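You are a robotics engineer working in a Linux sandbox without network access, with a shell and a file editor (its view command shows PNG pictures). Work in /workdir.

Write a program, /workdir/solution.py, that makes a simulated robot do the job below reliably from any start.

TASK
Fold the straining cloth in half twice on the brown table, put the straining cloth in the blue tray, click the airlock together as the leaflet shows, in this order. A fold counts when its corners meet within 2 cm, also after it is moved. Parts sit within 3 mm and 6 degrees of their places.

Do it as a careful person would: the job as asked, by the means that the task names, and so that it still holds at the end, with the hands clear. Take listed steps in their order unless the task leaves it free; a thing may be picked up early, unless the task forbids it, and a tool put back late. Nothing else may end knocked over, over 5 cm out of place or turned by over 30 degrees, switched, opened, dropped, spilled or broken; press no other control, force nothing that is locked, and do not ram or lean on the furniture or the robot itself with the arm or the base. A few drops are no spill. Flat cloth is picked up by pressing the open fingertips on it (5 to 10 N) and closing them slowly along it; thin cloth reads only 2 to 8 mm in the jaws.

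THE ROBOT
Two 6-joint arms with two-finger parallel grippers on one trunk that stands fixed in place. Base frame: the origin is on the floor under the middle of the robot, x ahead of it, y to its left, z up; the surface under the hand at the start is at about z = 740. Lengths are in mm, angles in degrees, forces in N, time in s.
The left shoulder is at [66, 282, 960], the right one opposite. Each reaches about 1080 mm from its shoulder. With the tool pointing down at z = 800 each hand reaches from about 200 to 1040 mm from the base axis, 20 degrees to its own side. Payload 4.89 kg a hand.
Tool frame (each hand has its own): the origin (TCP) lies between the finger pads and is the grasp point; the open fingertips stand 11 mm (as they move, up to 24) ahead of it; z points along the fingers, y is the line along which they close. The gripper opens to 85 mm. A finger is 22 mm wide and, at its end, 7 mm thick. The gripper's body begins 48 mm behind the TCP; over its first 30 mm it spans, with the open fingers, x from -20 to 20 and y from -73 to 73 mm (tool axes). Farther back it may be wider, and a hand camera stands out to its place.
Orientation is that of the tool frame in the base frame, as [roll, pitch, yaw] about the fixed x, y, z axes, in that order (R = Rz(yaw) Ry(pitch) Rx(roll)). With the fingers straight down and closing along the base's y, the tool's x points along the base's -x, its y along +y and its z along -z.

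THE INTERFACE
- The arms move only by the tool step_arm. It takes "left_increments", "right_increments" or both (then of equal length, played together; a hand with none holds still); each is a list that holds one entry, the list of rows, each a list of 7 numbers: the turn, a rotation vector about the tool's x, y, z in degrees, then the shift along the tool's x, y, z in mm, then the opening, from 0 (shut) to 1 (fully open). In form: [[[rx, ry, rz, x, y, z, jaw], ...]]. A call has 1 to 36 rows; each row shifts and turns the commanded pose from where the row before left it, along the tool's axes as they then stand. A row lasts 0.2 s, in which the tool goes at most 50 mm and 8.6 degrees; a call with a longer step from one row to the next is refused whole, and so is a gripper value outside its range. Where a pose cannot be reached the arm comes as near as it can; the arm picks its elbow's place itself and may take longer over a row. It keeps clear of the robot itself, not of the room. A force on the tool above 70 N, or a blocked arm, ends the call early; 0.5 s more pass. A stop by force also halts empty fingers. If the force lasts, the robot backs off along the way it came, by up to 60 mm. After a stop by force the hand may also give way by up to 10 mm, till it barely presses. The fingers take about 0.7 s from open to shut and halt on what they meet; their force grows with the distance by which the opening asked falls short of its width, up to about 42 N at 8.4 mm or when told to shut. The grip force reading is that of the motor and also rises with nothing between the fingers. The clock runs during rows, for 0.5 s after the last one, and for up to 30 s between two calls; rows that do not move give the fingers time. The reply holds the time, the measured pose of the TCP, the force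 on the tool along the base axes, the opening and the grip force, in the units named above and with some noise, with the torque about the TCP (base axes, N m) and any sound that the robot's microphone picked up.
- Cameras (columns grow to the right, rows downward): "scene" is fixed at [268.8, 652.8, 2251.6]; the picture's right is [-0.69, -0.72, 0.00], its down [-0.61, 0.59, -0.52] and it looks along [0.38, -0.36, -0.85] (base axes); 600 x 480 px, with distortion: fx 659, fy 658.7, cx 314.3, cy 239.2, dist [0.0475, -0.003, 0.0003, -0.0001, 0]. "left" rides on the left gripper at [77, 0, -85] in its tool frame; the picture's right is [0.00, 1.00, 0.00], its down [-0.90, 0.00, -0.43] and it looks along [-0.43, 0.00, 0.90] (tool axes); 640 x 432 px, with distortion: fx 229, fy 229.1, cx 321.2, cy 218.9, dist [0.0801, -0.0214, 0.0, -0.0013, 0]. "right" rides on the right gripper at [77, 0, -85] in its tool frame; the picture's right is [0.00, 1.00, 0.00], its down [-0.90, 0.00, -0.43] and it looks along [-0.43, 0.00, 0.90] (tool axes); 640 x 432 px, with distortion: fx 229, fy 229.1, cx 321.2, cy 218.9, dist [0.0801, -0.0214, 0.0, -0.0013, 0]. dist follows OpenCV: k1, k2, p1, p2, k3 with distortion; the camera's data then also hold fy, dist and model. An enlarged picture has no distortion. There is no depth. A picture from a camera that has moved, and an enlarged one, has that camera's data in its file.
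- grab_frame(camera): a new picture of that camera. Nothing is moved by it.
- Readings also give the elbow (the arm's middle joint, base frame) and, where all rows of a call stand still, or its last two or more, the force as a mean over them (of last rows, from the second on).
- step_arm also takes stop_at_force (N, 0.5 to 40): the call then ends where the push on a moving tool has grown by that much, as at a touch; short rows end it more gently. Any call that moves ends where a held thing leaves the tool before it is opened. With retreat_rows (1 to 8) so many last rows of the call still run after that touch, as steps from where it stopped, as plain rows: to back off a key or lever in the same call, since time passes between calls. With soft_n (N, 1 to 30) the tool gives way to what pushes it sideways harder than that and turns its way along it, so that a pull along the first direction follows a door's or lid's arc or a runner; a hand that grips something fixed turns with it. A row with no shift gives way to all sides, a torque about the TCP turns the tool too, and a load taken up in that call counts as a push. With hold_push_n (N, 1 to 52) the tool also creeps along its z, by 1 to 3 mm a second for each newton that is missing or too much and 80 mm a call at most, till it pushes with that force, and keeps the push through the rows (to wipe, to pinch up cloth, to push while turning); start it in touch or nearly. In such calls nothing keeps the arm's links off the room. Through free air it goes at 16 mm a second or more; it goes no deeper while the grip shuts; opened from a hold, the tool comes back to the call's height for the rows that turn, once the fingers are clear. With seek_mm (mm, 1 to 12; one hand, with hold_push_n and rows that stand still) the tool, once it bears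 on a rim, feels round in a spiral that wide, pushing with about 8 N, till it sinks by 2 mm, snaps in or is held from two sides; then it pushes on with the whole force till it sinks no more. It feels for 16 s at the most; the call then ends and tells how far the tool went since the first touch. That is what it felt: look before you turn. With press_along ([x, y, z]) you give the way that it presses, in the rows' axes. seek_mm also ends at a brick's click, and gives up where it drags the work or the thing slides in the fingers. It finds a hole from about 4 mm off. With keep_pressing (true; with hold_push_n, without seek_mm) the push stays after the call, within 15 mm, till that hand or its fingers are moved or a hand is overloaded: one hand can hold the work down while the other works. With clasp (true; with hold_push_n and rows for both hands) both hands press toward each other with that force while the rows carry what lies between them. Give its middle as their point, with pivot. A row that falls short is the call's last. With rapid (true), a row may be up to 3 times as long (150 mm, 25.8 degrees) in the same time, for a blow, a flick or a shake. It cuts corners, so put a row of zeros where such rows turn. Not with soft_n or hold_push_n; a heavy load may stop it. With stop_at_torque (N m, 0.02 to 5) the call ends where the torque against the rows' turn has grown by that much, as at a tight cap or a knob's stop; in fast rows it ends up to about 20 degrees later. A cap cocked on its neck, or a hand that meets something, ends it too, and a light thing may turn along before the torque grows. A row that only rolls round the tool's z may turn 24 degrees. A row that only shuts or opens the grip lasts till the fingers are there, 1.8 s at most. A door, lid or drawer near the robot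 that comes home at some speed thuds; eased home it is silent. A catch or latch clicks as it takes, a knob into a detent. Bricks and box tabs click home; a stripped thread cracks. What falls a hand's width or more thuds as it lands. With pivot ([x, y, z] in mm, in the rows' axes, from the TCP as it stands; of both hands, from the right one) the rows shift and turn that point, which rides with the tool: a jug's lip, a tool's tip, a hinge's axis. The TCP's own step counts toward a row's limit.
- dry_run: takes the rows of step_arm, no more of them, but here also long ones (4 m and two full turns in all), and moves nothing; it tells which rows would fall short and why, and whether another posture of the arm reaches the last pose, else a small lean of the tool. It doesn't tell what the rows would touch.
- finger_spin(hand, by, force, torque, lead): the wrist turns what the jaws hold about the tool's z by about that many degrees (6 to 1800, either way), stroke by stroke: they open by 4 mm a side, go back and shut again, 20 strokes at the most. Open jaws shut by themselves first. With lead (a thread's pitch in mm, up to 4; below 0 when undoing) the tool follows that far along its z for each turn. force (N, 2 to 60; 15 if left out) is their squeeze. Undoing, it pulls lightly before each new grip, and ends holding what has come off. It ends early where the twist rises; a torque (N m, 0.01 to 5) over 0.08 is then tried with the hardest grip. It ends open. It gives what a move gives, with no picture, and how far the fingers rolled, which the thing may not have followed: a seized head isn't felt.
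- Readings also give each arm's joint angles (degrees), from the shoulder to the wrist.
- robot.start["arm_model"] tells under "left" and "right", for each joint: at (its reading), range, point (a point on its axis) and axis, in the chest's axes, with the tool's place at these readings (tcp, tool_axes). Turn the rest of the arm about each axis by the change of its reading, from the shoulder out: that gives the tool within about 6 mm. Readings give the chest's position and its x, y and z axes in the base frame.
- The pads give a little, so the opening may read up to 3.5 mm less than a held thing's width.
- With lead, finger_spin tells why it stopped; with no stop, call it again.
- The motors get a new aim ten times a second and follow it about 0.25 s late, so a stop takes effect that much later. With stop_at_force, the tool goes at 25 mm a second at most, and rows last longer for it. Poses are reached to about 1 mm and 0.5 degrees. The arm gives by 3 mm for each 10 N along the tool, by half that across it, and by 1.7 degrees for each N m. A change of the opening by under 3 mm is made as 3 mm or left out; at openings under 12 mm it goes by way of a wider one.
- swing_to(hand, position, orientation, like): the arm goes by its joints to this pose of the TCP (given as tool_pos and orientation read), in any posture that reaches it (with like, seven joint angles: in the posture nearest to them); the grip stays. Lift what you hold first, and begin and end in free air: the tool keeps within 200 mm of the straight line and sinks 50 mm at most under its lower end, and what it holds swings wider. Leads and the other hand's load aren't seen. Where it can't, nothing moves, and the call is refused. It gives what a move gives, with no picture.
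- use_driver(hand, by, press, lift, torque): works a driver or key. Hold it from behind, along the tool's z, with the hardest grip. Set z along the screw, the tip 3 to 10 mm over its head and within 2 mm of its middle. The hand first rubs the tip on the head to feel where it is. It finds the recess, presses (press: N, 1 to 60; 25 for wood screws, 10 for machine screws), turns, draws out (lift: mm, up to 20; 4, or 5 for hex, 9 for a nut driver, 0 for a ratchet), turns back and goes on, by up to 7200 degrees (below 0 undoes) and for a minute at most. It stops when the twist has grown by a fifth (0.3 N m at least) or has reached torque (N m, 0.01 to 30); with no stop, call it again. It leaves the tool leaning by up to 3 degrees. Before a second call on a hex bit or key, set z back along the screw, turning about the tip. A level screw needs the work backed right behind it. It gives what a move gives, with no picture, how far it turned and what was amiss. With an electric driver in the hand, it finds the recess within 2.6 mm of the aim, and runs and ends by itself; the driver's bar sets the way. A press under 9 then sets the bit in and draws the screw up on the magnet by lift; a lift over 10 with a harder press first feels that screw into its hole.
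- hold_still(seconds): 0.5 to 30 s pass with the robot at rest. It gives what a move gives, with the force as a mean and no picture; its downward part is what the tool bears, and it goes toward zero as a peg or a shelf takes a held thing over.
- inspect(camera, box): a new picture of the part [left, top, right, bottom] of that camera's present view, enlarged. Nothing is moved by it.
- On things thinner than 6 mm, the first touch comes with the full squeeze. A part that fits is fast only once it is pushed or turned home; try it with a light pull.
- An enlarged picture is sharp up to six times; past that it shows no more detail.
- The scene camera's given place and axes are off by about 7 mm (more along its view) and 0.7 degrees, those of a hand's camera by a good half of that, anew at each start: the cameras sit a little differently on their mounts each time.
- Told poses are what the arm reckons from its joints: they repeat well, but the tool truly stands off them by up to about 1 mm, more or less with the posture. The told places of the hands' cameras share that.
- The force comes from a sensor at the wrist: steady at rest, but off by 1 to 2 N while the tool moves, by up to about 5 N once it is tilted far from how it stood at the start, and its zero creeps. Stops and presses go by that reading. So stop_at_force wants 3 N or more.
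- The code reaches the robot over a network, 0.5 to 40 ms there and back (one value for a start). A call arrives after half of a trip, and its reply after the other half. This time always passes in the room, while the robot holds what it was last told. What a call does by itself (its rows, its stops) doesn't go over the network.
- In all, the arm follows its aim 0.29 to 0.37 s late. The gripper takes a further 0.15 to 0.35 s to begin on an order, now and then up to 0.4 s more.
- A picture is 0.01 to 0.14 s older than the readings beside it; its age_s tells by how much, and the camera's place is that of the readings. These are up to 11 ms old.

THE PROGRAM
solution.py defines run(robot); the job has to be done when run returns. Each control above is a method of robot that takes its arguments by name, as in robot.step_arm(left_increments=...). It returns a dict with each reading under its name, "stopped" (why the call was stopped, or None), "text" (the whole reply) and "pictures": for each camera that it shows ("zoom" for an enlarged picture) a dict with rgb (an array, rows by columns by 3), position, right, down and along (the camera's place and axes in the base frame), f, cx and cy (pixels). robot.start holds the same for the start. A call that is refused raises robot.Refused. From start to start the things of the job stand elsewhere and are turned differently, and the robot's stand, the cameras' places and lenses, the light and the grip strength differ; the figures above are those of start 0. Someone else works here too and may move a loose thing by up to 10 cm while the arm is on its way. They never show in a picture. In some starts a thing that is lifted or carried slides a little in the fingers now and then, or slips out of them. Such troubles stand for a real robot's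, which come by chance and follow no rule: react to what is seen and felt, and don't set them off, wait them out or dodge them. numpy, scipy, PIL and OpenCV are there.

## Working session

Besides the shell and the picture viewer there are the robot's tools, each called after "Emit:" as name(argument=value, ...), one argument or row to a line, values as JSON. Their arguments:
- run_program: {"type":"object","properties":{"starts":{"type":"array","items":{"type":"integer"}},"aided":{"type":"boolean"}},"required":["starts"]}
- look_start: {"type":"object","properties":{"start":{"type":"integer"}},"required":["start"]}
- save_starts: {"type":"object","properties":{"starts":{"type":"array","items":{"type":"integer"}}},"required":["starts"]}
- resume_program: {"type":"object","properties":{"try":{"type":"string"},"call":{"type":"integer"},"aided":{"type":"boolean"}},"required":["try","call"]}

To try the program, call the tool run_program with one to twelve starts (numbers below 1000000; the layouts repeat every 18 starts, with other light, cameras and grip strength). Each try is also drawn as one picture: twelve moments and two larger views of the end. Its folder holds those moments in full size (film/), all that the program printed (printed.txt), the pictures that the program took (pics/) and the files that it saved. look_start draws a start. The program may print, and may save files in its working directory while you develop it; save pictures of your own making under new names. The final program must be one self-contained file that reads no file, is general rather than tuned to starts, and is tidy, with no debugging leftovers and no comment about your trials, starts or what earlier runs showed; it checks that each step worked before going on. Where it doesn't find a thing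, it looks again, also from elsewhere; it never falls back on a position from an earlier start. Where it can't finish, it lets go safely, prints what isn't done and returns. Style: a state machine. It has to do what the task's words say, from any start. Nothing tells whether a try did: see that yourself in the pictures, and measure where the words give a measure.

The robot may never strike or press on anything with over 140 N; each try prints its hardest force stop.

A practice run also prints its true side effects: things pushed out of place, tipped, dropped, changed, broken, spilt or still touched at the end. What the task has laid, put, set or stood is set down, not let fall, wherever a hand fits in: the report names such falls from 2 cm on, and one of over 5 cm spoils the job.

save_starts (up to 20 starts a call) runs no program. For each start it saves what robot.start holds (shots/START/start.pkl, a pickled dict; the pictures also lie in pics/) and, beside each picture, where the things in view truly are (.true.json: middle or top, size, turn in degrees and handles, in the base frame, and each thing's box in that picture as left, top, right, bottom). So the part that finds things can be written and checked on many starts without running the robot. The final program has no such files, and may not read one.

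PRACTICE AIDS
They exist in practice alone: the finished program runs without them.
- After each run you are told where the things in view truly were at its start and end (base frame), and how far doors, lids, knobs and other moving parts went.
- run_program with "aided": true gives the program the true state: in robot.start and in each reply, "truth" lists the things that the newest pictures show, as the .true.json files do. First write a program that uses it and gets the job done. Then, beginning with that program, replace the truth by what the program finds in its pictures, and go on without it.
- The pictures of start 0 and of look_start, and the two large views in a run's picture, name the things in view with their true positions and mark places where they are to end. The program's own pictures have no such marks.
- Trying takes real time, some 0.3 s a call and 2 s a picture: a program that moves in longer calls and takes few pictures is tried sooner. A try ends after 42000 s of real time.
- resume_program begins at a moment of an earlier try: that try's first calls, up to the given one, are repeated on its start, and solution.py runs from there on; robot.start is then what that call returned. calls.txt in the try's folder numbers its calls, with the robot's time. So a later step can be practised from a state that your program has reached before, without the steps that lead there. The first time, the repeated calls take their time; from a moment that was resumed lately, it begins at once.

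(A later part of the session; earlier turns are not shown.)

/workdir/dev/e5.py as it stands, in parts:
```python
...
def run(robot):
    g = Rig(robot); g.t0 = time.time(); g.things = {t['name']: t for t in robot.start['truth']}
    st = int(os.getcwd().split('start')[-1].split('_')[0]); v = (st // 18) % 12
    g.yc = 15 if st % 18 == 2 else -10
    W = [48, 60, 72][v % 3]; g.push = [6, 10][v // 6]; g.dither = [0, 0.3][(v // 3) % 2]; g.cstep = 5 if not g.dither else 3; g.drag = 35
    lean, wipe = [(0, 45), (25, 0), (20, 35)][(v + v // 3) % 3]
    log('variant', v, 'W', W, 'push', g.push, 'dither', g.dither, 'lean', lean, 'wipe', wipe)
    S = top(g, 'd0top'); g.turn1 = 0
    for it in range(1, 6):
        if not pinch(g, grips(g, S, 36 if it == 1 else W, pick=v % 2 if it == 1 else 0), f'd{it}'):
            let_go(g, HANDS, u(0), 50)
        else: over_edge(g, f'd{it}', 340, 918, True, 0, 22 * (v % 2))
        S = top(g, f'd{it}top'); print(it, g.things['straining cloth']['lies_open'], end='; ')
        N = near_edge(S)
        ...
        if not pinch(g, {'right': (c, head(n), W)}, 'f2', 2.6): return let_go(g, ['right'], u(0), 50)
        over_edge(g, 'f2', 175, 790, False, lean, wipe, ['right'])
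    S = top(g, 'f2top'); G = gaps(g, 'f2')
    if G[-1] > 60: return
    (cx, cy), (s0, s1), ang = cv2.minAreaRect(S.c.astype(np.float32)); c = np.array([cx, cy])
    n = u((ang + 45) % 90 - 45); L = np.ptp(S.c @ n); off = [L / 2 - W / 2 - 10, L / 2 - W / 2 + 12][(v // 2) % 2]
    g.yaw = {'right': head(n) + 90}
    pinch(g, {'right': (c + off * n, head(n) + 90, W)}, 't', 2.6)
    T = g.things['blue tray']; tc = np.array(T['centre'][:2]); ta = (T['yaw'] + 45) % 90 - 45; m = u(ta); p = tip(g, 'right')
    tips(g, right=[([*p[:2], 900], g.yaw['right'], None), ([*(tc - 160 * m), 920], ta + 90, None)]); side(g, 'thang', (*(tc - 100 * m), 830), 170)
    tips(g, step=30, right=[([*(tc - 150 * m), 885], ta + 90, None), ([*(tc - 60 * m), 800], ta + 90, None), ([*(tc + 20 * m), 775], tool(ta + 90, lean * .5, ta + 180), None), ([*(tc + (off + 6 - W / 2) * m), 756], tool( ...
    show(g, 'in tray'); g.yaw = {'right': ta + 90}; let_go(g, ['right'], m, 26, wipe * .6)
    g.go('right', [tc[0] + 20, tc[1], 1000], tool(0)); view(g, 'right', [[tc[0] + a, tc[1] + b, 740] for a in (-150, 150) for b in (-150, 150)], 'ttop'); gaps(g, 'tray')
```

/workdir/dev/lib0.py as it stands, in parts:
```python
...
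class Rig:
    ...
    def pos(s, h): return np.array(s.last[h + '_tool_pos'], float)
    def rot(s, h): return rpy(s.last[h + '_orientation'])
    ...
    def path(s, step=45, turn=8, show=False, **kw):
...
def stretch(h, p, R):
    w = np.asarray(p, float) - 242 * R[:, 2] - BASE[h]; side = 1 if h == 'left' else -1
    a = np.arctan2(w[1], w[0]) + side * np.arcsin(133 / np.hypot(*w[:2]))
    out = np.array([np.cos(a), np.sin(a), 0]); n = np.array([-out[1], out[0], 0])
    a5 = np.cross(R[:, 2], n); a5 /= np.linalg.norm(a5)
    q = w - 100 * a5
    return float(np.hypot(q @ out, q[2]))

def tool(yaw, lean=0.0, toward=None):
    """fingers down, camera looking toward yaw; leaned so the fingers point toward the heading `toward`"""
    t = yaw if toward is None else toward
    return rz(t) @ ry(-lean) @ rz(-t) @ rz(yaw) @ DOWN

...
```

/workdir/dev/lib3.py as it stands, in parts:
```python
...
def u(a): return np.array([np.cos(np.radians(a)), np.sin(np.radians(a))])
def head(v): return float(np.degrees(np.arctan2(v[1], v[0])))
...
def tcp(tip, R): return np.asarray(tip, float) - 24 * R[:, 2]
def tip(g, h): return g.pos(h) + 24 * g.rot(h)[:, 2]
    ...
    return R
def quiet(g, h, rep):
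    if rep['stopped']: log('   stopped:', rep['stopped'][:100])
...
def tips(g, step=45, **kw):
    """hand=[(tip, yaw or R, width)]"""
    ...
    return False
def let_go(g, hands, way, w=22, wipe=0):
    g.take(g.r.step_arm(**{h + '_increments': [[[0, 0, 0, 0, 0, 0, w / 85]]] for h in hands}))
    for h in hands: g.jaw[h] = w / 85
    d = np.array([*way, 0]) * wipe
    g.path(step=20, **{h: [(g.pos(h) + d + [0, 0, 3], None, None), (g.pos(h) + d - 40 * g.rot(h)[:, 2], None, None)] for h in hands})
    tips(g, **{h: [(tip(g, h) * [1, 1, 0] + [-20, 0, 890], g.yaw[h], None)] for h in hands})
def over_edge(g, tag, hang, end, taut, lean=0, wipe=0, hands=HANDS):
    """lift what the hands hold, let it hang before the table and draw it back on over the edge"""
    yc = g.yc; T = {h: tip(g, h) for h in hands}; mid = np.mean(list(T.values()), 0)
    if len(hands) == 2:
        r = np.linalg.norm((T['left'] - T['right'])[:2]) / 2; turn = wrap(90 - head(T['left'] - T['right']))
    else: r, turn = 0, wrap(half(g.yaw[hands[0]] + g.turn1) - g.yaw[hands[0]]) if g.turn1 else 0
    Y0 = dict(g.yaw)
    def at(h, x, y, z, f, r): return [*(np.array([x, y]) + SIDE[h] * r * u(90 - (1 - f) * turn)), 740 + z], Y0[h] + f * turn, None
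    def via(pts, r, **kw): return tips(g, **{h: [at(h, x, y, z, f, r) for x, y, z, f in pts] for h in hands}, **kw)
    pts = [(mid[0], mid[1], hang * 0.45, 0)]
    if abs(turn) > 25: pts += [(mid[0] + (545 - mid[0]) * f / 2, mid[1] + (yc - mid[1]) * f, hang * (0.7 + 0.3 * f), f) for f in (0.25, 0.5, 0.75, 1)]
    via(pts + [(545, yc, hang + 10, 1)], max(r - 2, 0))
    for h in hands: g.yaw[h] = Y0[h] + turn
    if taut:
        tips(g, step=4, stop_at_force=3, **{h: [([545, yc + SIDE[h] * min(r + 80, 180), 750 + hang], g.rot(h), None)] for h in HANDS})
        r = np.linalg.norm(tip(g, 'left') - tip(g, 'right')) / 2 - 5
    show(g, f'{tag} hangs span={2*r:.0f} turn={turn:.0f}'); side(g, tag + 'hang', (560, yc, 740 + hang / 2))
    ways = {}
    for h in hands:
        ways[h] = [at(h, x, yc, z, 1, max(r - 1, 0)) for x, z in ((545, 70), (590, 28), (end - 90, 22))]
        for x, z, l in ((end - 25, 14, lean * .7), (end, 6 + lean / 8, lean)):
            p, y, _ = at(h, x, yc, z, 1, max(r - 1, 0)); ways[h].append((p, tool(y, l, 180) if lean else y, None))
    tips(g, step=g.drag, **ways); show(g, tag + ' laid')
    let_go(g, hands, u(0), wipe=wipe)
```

```bash
cd /workdir; python3 - <<'E'
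s=open('dev/lib3.py').read()
s=s.replace("def quiet(g, h, rep):","""def leaned(h, p, yaw, lean, toward):
    for l in np.arange(lean, -30, -1.0):
        R = tool(yaw, l, toward)
        if stretch(h, tcp(p, R), R) < 808: break
    return R
def quiet(g, h, rep):""")
s=s.replace("tool(y, l, 180) if lean else y","leaned(h, p, y, l, 180)")
s=s.replace("def let_go(g, hands, way, w=22, wipe=0):","def let_go(g, hands, way, w=22, wipe=0, lean=0):")
s=s.replace("    g.path(step=20, **{h: [(g.pos(h) + d + [0, 0, 3], None, None), (g.pos(h) + d - 40 * g.rot(h)[:, 2], None, None)] for h in hands})",
"    tips(g, step=20, **{h: [(p, leaned(h, p, g.yaw[h], lean, head(-way)), None) for p in (tip(g, h) + d + [0, 0, 1], tip(g, h) + d + [0, 0, 45])] for h in hands})")
s=s.replace("let_go(g, hands, u(0), wipe=wipe)","let_go(g, hands, u(0), wipe=wipe, lean=lean)")
open('dev/lib3.py','w').write(s)
s=open('dev/e5.py').read()
s=s.replace("[(0, 45), (25, 0), (20, 35)]","[(0, 45), (25, 0), (0, 0)]").replace("26, wipe * .6)","26, wipe * .6, lean)")
open('dev/e5.py','w').write(s)
E
cat dev/lib0.py dev/lib3.py dev/e5.py > solution.py; python3 dev/mock.py 2 24 38 60 74 96
```

```text
1 1.0; f1 [2, 2, 320, 322, 322, 324]
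f2 [0, 0, 0, 0, 0, 0]
tray [0, 0, 0, 0, 0, 0]
1 1.0; f1 [2, 2, 320, 322, 322, 324]
f2 [0, 0, 0, 0, 0, 0]
tray [0, 0, 0, 0, 0, 0]
1 1.0; f1 [2, 2, 320, 322, 322, 324]
f2 [0, 0, 0, 0, 0, 0]
tray [0, 0, 0, 0, 0, 0]
1 1.0; f1 [2, 2, 320, 322, 322, 324]
f2 [0, 0, 0, 0, 0, 0]
tray [0, 0, 0, 0, 0, 0]
1 1.0; f1 [2, 2, 320, 322, 322, 324]
f2 [0, 0, 0, 0, 0, 0]
tray [0, 0, 0, 0, 0, 0]
1 1.0; f1 [2, 2, 320, 322, 322, 324]
f2 [0, 0, 0, 0, 0, 0]
tray [0, 0, 0, 0, 0, 0]
```

Emit:
run_program(
  starts=[2,24,42,56,74,96,114,128,146,168,186,200],
  aided=true,
)

```text
start 2: the program crashed; ended at 0 s after 0 calls; force stops 0; side effects: none; picture: runs/006_start2/film.png
truly, at the start (base frame, mm): straining cloth middle [805.0, -14.0, 760.0], its own corners [[813.0, 72.0, 741.0], [895.0, 36.0, 754.0], [722.0, -89.0, 741.0], [772.0, 51.0, 749.0]], 26% lying open; brown table top [918.0, -25.0, 740.0], turned -90.0 degrees; tray top [769.0, -320.0, 744.0], turned -83.0 degrees; starter jar middle [935.0, 277.0, 804.0], turned -71.0 degrees; airlock bell middle [957.0, -250.0, 756.0], turned 38.0 degrees; airlock chamber middle [742.0, 295.0, 781.0], turned -11.0 degrees; airlock cap middle [984.0, -310.0, 748.0], turned -1.0 degrees; drying block middle [742.0, 295.0, 752.0], turned -101.0 degrees; blue tray middle [769.0, -320.0, 751.0], turned -83.0 degrees
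truly, at the end (base frame, mm): straining cloth middle [805.0, -14.0, 760.0], its own corners [[813.0, 72.0, 741.0], [895.0, 36.0, 754.0], [722.0, -89.0, 741.0], [772.0, 51.0, 749.0]], 26% lying open; brown table top [918.0, -25.0, 740.0], turned -90.0 degrees; tray top [769.0, -320.0, 744.0], turned -83.0 degrees; starter jar middle [935.0, 277.0, 804.0], turned -71.0 degrees; airlock bell middle [957.0, -250.0, 756.0], turned 38.0 degrees; airlock chamber middle [742.0, 295.0, 781.0], turned -11.0 degrees; airlock cap middle [984.0, -310.0, 748.0], turned -1.0 degrees; drying block middle [742.0, 295.0, 752.0], turned -101.0 degrees; blue tray middle [769.0, -320.0, 751.0], turned -83.0 degrees
Traceback (most recent call last):
  File "solution.py", line 330, in run
    S = top(g, 'd0top'); g.turn1 = 0
  File "solution.py", line 238, in top
    if hasattr(g.r, 'pretend'): g.r.pretend(name)
                                ~~~~~~~~~~~^^^^^^
TypeError: Robot.__getattr__.<locals>.call() takes 0 positional arguments but 1 was given

start 24: the program crashed; ended at 0 s after 0 calls; force stops 0; side effects: none; picture: runs/006_start24/film.png
truly, at the start (base frame, mm): straining cloth middle [805.0, -14.0, 760.0], its own corners [[813.0, 72.0, 741.0], [895.0, 36.0, 754.0], [722.0, -89.0, 741.0], [772.0, 51.0, 749.0]], 26% lying open; brown table top [918.0, -25.0, 740.0], turned -90.0 degrees; tray top [787.0, -336.0, 744.0], turned -88.0 degrees; starter jar middle [872.0, 275.0, 804.0], turned -109.0 degrees; airlock bell middle [1065.0, -206.0, 756.0], turned -4.0 degrees; airlock chamber middle [741.0, 232.0, 781.0], turned -19.0 degrees; airlock cap middle [949.0, -271.0, 748.0], turned -33.0 degrees; blue tray middle [787.0, -336.0, 751.0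], turned -88.0 degrees; drying block middle [741.0, 232.0, 752.0], turned -109.0 degrees
truly, at the end (base frame, mm): straining cloth middle [805.0, -14.0, 760.0], its own corners [[813.0, 72.0, 741.0], [895.0, 36.0, 754.0], [722.0, -89.0, 741.0], [772.0, 51.0, 749.0]], 26% lying open; brown table top [918.0, -25.0, 740.0], turned -90.0 degrees; tray top [787.0, -336.0, 744.0], turned -88.0 degrees; starter jar middle [872.0, 275.0, 804.0], turned -109.0 degrees; airlock bell middle [1065.0, -206.0, 756.0], turned -4.0 degrees; airlock chamber middle [741.0, 232.0, 781.0], turned -19.0 degrees; airlock cap middle [949.0, -271.0, 748.0], turned -33.0 degrees; blue tray middle [787.0, -336.0, 751.0], turned -88.0 degrees; drying block middle [741.0, 232.0, 752.0], turned -109.0 degrees
Traceback (most recent call last):
  File "solution.py", line 330, in run
    S = top(g, 'd0top'); g.turn1 = 0
  File "solution.py", line 238, in top
    if hasattr(g.r, 'pretend'): g.r.pretend(name)
                                ~~~~~~~~~~~^^^^^^
TypeError: Robot.__getattr__.<locals>.call() takes 0 positional arguments but 1 was given

start 42: the program crashed; ended at 0 s after 0 calls; force stops 0; side effects: none; picture: runs/006_start42/film.png
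truly, at the start (base frame, mm): straining cloth middle [805.0, -14.0, 760.0], its own corners [[813.0, 72.0, 741.0], [895.0, 36.0, 754.0], [722.0, -89.0, 741.0], [772.0, 51.0, 749.0]], 26% lying open; brown table top [918.0, -25.0, 740.0], turned -90.0 degrees; tray top [787.0, -336.0, 744.0], turned -88.0 degrees; starter jar middle [872.0, 275.0, 804.0], turned -109.0 degrees; airlock bell middle [1065.0, -206.0, 756.0], turned -4.0 degrees; airlock chamber middle [741.0, 232.0, 781.0], turned -19.0 degrees; airlock cap middle [949.0, -271.0, 748.0], turned -33.0 degrees; drying block middle [741.0, 232.0, 752.0], turned -109.0 degrees
truly, at the end (base frame, mm): straining cloth middle [805.0, -14.0, 760.0], its own corners [[813.0, 72.0, 741.0], [895.0, 36.0, 754.0], [722.0, -89.0, 741.0], [772.0, 51.0, 749.0]], 26% lying open; brown table top [918.0, -25.0, 740.0], turned -90.0 degrees; tray top [787.0, -336.0, 744.0], turned -88.0 degrees; starter jar middle [872.0, 275.0, 804.0], turned -109.0 degrees; airlock bell middle [1065.0, -206.0, 756.0], turned -4.0 degrees; airlock chamber middle [741.0, 232.0, 781.0], turned -19.0 degrees; airlock cap middle [949.0, -271.0, 748.0], turned -33.0 degrees; drying block middle [741.0, 232.0, 752.0], turned -109.0 degrees
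Traceback (most recent call last):
  File "solution.py", line 330, in run
    S = top(g, 'd0top'); g.turn1 = 0
  File "solution.py", line 238, in top
    if hasattr(g.r, 'pretend'): g.r.pretend(name)
                                ~~~~~~~~~~~^^^^^^
TypeError: Robot.__getattr__.<locals>.call() takes 0 positional arguments but 1 was given

start 56: the program crashed; ended at 0 s after 0 calls; force stops 0; side effects: none; picture: runs/006_start56/film.png
truly, at the start (base frame, mm): straining cloth middle [805.0, -14.0, 760.0], its own corners [[813.0, 72.0, 741.0], [895.0, 36.0, 754.0], [722.0, -89.0, 741.0], [772.0, 51.0, 749.0]], 26% lying open; brown table top [918.0, -25.0, 740.0], turned -90.0 degrees; tray top [769.0, -320.0, 744.0], turned -83.0 degrees; starter jar middle [935.0, 277.0, 804.0], turned -71.0 degrees; airlock bell middle [957.0, -250.0, 756.0], turned 38.0 degrees; airlock chamber middle [742.0, 295.0, 781.0], turned -11.0 degrees; airlock cap middle [984.0, -310.0, 748.0], turned -1.0 degrees; drying block middle [742.0, 295.0, 752.0], turned -101.0 degrees; blue tray middle [769.0, -320.0, 751.0], turned -83.0 degrees
truly, at the end (base frame, mm): straining cloth middle [805.0, -14.0, 760.0], its own corners [[813.0, 72.0, 741.0], [895.0, 36.0, 754.0], [722.0, -89.0, 741.0], [772.0, 51.0, 749.0]], 26% lying open; brown table top [918.0, -25.0, 740.0], turned -90.0 degrees; tray top [769.0, -320.0, 744.0], turned -83.0 degrees; starter jar middle [935.0, 277.0, 804.0], turned -71.0 degrees; airlock bell middle [957.0, -250.0, 756.0], turned 38.0 degrees; airlock chamber middle [742.0, 295.0, 781.0], turned -11.0 degrees; airlock cap middle [984.0, -310.0, 748.0], turned -1.0 degrees; drying block middle [742.0, 295.0, 752.0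], turned -101.0 degrees; blue tray middle [769.0, -320.0, 751.0], turned -83.0 degrees
Traceback (most recent call last):
  File "solution.py", line 330, in run
    S = top(g, 'd0top'); g.turn1 = 0
  File "solution.py", line 238, in top
    if hasattr(g.r, 'pretend'): g.r.pretend(name)
                                ~~~~~~~~~~~^^^^^^
TypeError: Robot.__getattr__.<locals>.call() takes 0 positional arguments but 1 was given

start 74: the program crashed; ended at 0 s after 0 calls; force stops 0; side effects: none; picture: runs/006_start74/film.png
truly, at the start (base frame, mm): straining cloth middle [805.0, -14.0, 760.0], its own corners [[813.0, 72.0, 741.0], [895.0, 36.0, 754.0], [722.0, -89.0, 741.0], [772.0, 51.0, 749.0]], 26% lying open; brown table top [918.0, -25.0, 740.0], turned -90.0 degrees; tray top [769.0, -320.0, 744.0], turned -83.0 degrees; starter jar middle [935.0, 277.0, 804.0], turned -71.0 degrees; airlock bell middle [957.0, -250.0, 756.0], turned 38.0 degrees; airlock chamber middle [742.0, 295.0, 781.0], turned -11.0 degrees; airlock cap middle [984.0, -310.0, 748.0], turned -1.0 degrees; drying block middle [742.0, 295.0, 752.0], turned -101.0 degrees
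truly, at the end (base frame, mm): straining cloth middle [805.0, -14.0, 760.0], its own corners [[813.0, 72.0, 741.0], [895.0, 36.0, 754.0], [722.0, -89.0, 741.0], [772.0, 51.0, 749.0]], 26% lying open; brown table top [918.0, -25.0, 740.0], turned -90.0 degrees; tray top [769.0, -320.0, 744.0], turned -83.0 degrees; starter jar middle [935.0, 277.0, 804.0], turned -71.0 degrees; airlock bell middle [957.0, -250.0, 756.0], turned 38.0 degrees; airlock chamber middle [742.0, 295.0, 781.0], turned -11.0 degrees; airlock cap middle [984.0, -310.0, 748.0], turned -1.0 degrees; drying block middle [742.0, 295.0, 752.0], turned -101.0 degrees
Traceback (most recent call last):
  File "solution.py", line 330, in run
    S = top(g, 'd0top'); g.turn1 = 0
  File "solution.py", line 238, in top
    if hasattr(g.r, 'pretend'): g.r.pretend(name)
                                ~~~~~~~~~~~^^^^^^
TypeError: Robot.__getattr__.<locals>.call() takes 0 positional arguments but 1 was given

start 96: the program crashed; ended at 0 s after 0 calls; force stops 0; side effects: none; picture: runs/006_start96/film.png
truly, at the start (base frame, mm): straining cloth middle [805.0, -14.0, 760.0], its own corners [[813.0, 72.0, 741.0], [895.0, 36.0, 754.0], [722.0, -89.0, 741.0], [772.0, 51.0, 749.0]], 26% lying open; brown table top [918.0, -25.0, 740.0], turned -90.0 degrees; tray top [787.0, -336.0, 744.0], turned -88.0 degrees; starter jar middle [872.0, 275.0, 804.0], turned -109.0 degrees; airlock bell middle [1065.0, -206.0, 756.0], turned -4.0 degrees; airlock chamber middle [741.0, 232.0, 781.0], turned -19.0 degrees; airlock cap middle [949.0, -271.0, 748.0], turned -33.0 degrees; drying block middle [741.0, 232.0, 752.0], turned -109.0 degrees; blue tray middle [787.0, -336.0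, 751.0], turned -88.0 degrees
truly, at the end (base frame, mm): straining cloth middle [805.0, -14.0, 760.0], its own corners [[813.0, 72.0, 741.0], [895.0, 36.0, 754.0], [722.0, -89.0, 741.0], [772.0, 51.0, 749.0]], 26% lying open; brown table top [918.0, -25.0, 740.0], turned -90.0 degrees; tray top [787.0, -336.0, 744.0], turned -88.0 degrees; starter jar middle [872.0, 275.0, 804.0], turned -109.0 degrees; airlock bell middle [1065.0, -206.0, 756.0], turned -4.0 degrees; airlock chamber middle [741.0, 232.0, 781.0], turned -19.0 degrees; airlock cap middle [949.0, -271.0, 748.0], turned -33.0 degrees; drying block middle [741.0, 232.0, 752.0], turned -109.0 degrees; blue tray middle [787.0, -336.0, 751.0], turned -88.0 degrees
Traceback (most recent call last):
  File "solution.py", line 330, in run
    S = top(g, 'd0top'); g.turn1 = 0
  File "solution.py", line 238, in top
    if hasattr(g.r, 'pretend'): g.r.pretend(name)
                                ~~~~~~~~~~~^^^^^^
TypeError: Robot.__getattr__.<locals>.call() takes 0 positional arguments but 1 was given

start 114: the program crashed; ended at 0 s after 0 calls; force stops 0; side effects: none; picture: runs/006_start114/film.png
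truly, at the start (base frame, mm): straining cloth middle [805.0, -14.0, 760.0], its own corners [[813.0, 72.0, 741.0], [895.0, 36.0, 754.0], [722.0, -89.0, 741.0], [772.0, 51.0, 749.0]], 26% lying open; brown table top [918.0, -25.0, 740.0], turned -90.0 degrees; tray top [787.0, -336.0, 744.0], turned -88.0 degrees; starter jar middle [872.0, 275.0, 804.0], turned -109.0 degrees; airlock bell middle [1065.0, -206.0, 756.0], turned -4.0 degrees; airlock chamber middle [741.0, 232.0, 781.0], turned -19.0 degrees; airlock cap middle [949.0, -271.0, 748.0], turned -33.0 degrees; drying block middle [741.0, 232.0, 752.0], turned -109.0 degrees
truly, at the end (base frame, mm): straining cloth middle [805.0, -14.0, 760.0], its own corners [[813.0, 72.0, 741.0], [895.0, 36.0, 754.0], [722.0, -89.0, 741.0], [772.0, 51.0, 749.0]], 26% lying open; brown table top [918.0, -25.0, 740.0], turned -90.0 degrees; tray top [787.0, -336.0, 744.0], turned -88.0 degrees; starter jar middle [872.0, 275.0, 804.0], turned -109.0 degrees; airlock bell middle [1065.0, -206.0, 756.0], turned -4.0 degrees; airlock chamber middle [741.0, 232.0, 781.0], turned -19.0 degrees; airlock cap middle [949.0, -271.0, 748.0], turned -33.0 degrees; drying block middle [741.0, 232.0, 752.0], turned -109.0 degrees
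Traceback (most recent call last):
  File "solution.py", line 330, in run
    S = top(g, 'd0top'); g.turn1 = 0
  File "solution.py", line 238, in top
    if hasattr(g.r, 'pretend'): g.r.pretend(name)
                                ~~~~~~~~~~~^^^^^^
TypeError: Robot.__getattr__.<locals>.call() takes 0 positional arguments but 1 was given

start 128: the program crashed; ended at 0 s after 0 calls; force stops 0; side effects: none; picture: runs/006_start128/film.png
truly, at the start (base frame, mm): straining cloth middle [805.0, -14.0, 760.0], its own corners [[813.0, 72.0, 741.0], [895.0, 36.0, 754.0], [722.0, -89.0, 741.0], [772.0, 51.0, 749.0]], 26% lying open; brown table top [918.0, -25.0, 740.0], turned -90.0 degrees; tray top [769.0, -320.0, 744.0], turned -83.0 degrees; starter jar middle [935.0, 277.0, 804.0], turned -71.0 degrees; airlock bell middle [957.0, -250.0, 756.0], turned 38.0 degrees; airlock chamber middle [742.0, 295.0, 781.0], turned -11.0 degrees; airlock cap middle [984.0, -310.0, 748.0], turned -1.0 degrees; blue tray middle [769.0, -320.0, 751.0], turned -83.0 degrees; drying block middle [742.0, 295.0, 752.0], turned -101.0 degrees
truly, at the end (base frame, mm): straining cloth middle [805.0, -14.0, 760.0], its own corners [[813.0, 72.0, 741.0], [895.0, 36.0, 754.0], [722.0, -89.0, 741.0], [772.0, 51.0, 749.0]], 26% lying open; brown table top [918.0, -25.0, 740.0], turned -90.0 degrees; tray top [769.0, -320.0, 744.0], turned -83.0 degrees; starter jar middle [935.0, 277.0, 804.0], turned -71.0 degrees; airlock bell middle [957.0, -250.0, 756.0], turned 38.0 degrees; airlock chamber middle [742.0, 295.0, 781.0], turned -11.0 degrees; airlock cap middle [984.0, -310.0, 748.0], turned -1.0 degrees; blue tray middle [769.0, -320.0, 751.0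], turned -83.0 degrees; drying block middle [742.0, 295.0, 752.0], turned -101.0 degrees
Traceback (most recent call last):
  File "solution.py", line 330, in run
    S = top(g, 'd0top'); g.turn1 = 0
  File "solution.py", line 238, in top
    if hasattr(g.r, 'pretend'): g.r.pretend(name)
                                ~~~~~~~~~~~^^^^^^
TypeError: Robot.__getattr__.<locals>.call() takes 0 positional arguments but 1 was given

start 146: the program crashed; ended at 0 s after 0 calls; force stops 0; side effects: none; picture: runs/006_start146/film.png
truly, at the start (base frame, mm): straining cloth middle [805.0, -14.0, 760.0], its own corners [[813.0, 72.0, 741.0], [895.0, 36.0, 754.0], [722.0, -89.0, 741.0], [772.0, 51.0, 749.0]], 26% lying open; tray top [769.0, -320.0, 744.0], turned -83.0 degrees; starter jar middle [935.0, 277.0, 804.0], turned -71.0 degrees; airlock bell middle [957.0, -250.0, 756.0], turned 38.0 degrees; airlock chamber middle [742.0, 295.0, 781.0], turned -11.0 degrees; airlock cap middle [984.0, -310.0, 748.0], turned -1.0 degrees; blue tray middle [769.0, -320.0, 751.0], turned -83.0 degrees; drying block middle [742.0, 295.0, 752.0], turned -101.0 degrees
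truly, at the end (base frame, mm): straining cloth middle [805.0, -14.0, 760.0], its own corners [[813.0, 72.0, 741.0], [895.0, 36.0, 754.0], [722.0, -89.0, 741.0], [772.0, 51.0, 749.0]], 26% lying open; tray top [769.0, -320.0, 744.0], turned -83.0 degrees; starter jar middle [935.0, 277.0, 804.0], turned -71.0 degrees; airlock bell middle [957.0, -250.0, 756.0], turned 38.0 degrees; airlock chamber middle [742.0, 295.0, 781.0], turned -11.0 degrees; airlock cap middle [984.0, -310.0, 748.0], turned -1.0 degrees; blue tray middle [769.0, -320.0, 751.0], turned -83.0 degrees; drying block middle [742.0, 295.0, 752.0], turned -101.0 degrees
Traceback (most recent call last):
  File "solution.py", line 330, in run
    S = top(g, 'd0top'); g.turn1 = 0
  File "solution.py", line 238, in top
    if hasattr(g.r, 'pretend'): g.r.pretend(name)
                                ~~~~~~~~~~~^^^^^^
TypeError: Robot.__getattr__.<locals>.call() takes 0 positional arguments but 1 was given

start 168: the program crashed; ended at 0 s after 0 calls; force stops 0; side effects: none; picture: runs/006_start168/film.png
truly, at the start (base frame, mm): straining cloth middle [805.0, -14.0, 760.0], its own corners [[813.0, 72.0, 741.0], [895.0, 36.0, 754.0], [722.0, -89.0, 741.0], [772.0, 51.0, 749.0]], 26% lying open; brown table top [918.0, -25.0, 740.0], turned -90.0 degrees; tray top [787.0, -336.0, 744.0], turned -88.0 degrees; starter jar middle [872.0, 275.0, 804.0], turned -109.0 degrees; airlock bell middle [1065.0, -206.0, 756.0], turned -4.0 degrees; airlock chamber middle [741.0, 232.0, 781.0], turned -19.0 degrees; airlock cap middle [949.0, -271.0, 748.0], turned -33.0 degrees; blue tray middle [787.0, -336.0, 751.0], turned -88.0 degrees; drying block middle [741.0, 232.0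, 752.0], turned -109.0 degrees
truly, at the end (base frame, mm): straining cloth middle [805.0, -14.0, 760.0], its own corners [[813.0, 72.0, 741.0], [895.0, 36.0, 754.0], [722.0, -89.0, 741.0], [772.0, 51.0, 749.0]], 26% lying open; brown table top [918.0, -25.0, 740.0], turned -90.0 degrees; tray top [787.0, -336.0, 744.0], turned -88.0 degrees; starter jar middle [872.0, 275.0, 804.0], turned -109.0 degrees; airlock bell middle [1065.0, -206.0, 756.0], turned -4.0 degrees; airlock chamber middle [741.0, 232.0, 781.0], turned -19.0 degrees; airlock cap middle [949.0, -271.0, 748.0], turned -33.0 degrees; blue tray middle [787.0, -336.0, 751.0], turned -88.0 degrees; drying block middle [741.0, 232.0, 752.0], turned -109.0 degrees
Traceback (most recent call last):
  File "solution.py", line 330, in run
    S = top(g, 'd0top'); g.turn1 = 0
  File "solution.py", line 238, in top
    if hasattr(g.r, 'pretend'): g.r.pretend(name)
                                ~~~~~~~~~~~^^^^^^
TypeError: Robot.__getattr__.<locals>.call() takes 0 positional arguments but 1 was given

start 186: the program crashed; ended at 0 s after 0 calls; force stops 0; side effects: none; picture: runs/006_start186/film.png
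truly, at the start (base frame, mm): straining cloth middle [805.0, -14.0, 760.0], its own corners [[813.0, 72.0, 741.0], [895.0, 36.0, 754.0], [722.0, -89.0, 741.0], [772.0, 51.0, 749.0]], 26% lying open; brown table top [918.0, -25.0, 740.0], turned -90.0 degrees; tray top [787.0, -336.0, 744.0], turned -88.0 degrees; starter jar middle [872.0, 275.0, 804.0], turned -109.0 degrees; airlock bell middle [1065.0, -206.0, 756.0], turned -4.0 degrees; airlock chamber middle [741.0, 232.0, 781.0], turned -19.0 degrees; airlock cap middle [949.0, -271.0, 748.0], turned -33.0 degrees; drying block middle [741.0, 232.0, 752.0], turned -109.0 degrees; blue tray middle [787.0, -336.0, 751.0], turned -88.0 degrees
truly, at the end (base frame, mm): straining cloth middle [805.0, -14.0, 760.0], its own corners [[813.0, 72.0, 741.0], [895.0, 36.0, 754.0], [722.0, -89.0, 741.0], [772.0, 51.0, 749.0]], 26% lying open; brown table top [918.0, -25.0, 740.0], turned -90.0 degrees; tray top [787.0, -336.0, 744.0], turned -88.0 degrees; starter jar middle [872.0, 275.0, 804.0], turned -109.0 degrees; airlock bell middle [1065.0, -206.0, 756.0], turned -4.0 degrees; airlock chamber middle [741.0, 232.0, 781.0], turned -19.0 degrees; airlock cap middle [949.0, -271.0, 748.0], turned -33.0 degrees; drying block middle [741.0, 232.0, 752.0], turned -109.0 degrees; blue tray middle [787.0, -336.0, 751.0], turned -88.0 degrees
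Traceback (most recent call last):
  File "solution.py", line 330, in run
    S = top(g, 'd0top'); g.turn1 = 0
  File "solution.py", line 238, in top
    if hasattr(g.r, 'pretend'): g.r.pretend(name)
                                ~~~~~~~~~~~^^^^^^
TypeError: Robot.__getattr__.<locals>.call() takes 0 positional arguments but 1 was given

start 200: the program crashed; ended at 0 s after 0 calls; force stops 0; side effects: none; picture: runs/006_start200/film.png
truly, at the start (base frame, mm): straining cloth middle [805.0, -14.0, 760.0], its own corners [[813.0, 72.0, 741.0], [895.0, 36.0, 754.0], [722.0, -89.0, 741.0], [772.0, 51.0, 749.0]], 26% lying open; brown table top [918.0, -25.0, 740.0], turned -90.0 degrees; tray top [769.0, -320.0, 744.0], turned -83.0 degrees; starter jar middle [935.0, 277.0, 804.0], turned -71.0 degrees; airlock bell middle [957.0, -250.0, 756.0], turned 38.0 degrees; airlock chamber middle [742.0, 295.0, 781.0], turned -11.0 degrees; airlock cap middle [984.0, -310.0, 748.0], turned -1.0 degrees; drying block middle [742.0, 295.0, 752.0], turned -101.0 degrees
truly, at the end (base frame, mm): straining cloth middle [805.0, -14.0, 760.0], its own corners [[813.0, 72.0, 741.0], [895.0, 36.0, 754.0], [722.0, -89.0, 741.0], [772.0, 51.0, 749.0]], 26% lying open; brown table top [918.0, -25.0, 740.0], turned -90.0 degrees; tray top [769.0, -320.0, 744.0], turned -83.0 degrees; starter jar middle [935.0, 277.0, 804.0], turned -71.0 degrees; airlock bell middle [957.0, -250.0, 756.0], turned 38.0 degrees; airlock chamber middle [742.0, 295.0, 781.0], turned -11.0 degrees; airlock cap middle [984.0, -310.0, 748.0], turned -1.0 degrees; drying block middle [742.0, 295.0, 752.0], turned -101.0 degrees
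Traceback (most recent call last):
  File "solution.py", line 330, in run
    S = top(g, 'd0top'); g.turn1 = 0
  File "solution.py", line 238, in top
    if hasattr(g.r, 'pretend'): g.r.pretend(name)
                                ~~~~~~~~~~~^^^^^^
TypeError: Robot.__getattr__.<locals>.call() takes 0 positional arguments but 1 was given
```

```bash
cd /workdir; sed -i "s/if hasattr(g.r, 'pretend'): g.r.pretend(name)/if type(g.r).__name__ == 'Mock': g.r.pretend(name)/" dev/lib3.py; sed -i "s/T = g.things\['blue tray'\]; tc = np.array(T\['centre'\]\[:2\])/T = g.things.get('blue tray') or g.things['tray']; tc = np.array(T.get('centre', T.get('top'))[:2])/" dev/e5.py; cat dev/lib0.py dev/lib3.py dev/e5.py > solution.py; python3 dev/mock.py 2 24; rm -rf runs/006_*; grep -n "hasattr\|getattr" solution.py
```

```text
1 1.0; f1 [2, 2, 320, 322, 322, 324]
f2 [0, 0, 0, 0, 0, 0]
tray [0, 0, 0, 0, 0, 0]
1 1.0; f1 [2, 2, 320, 322, 322, 324]
f2 [0, 0, 0, 0, 0, 0]
tray [0, 0, 0, 0, 0, 0]
166:    if not hasattr(g, 'cam'):
239:    if max(abs(y) for y in getattr(g, 'yaw', {0: 0}).values()) > 130: tips(g, **{h: [(tip(g, h) + [-30, SIDE[h] * 60, 60], y / 2, None)] for h, y in g.yaw.items()})
```

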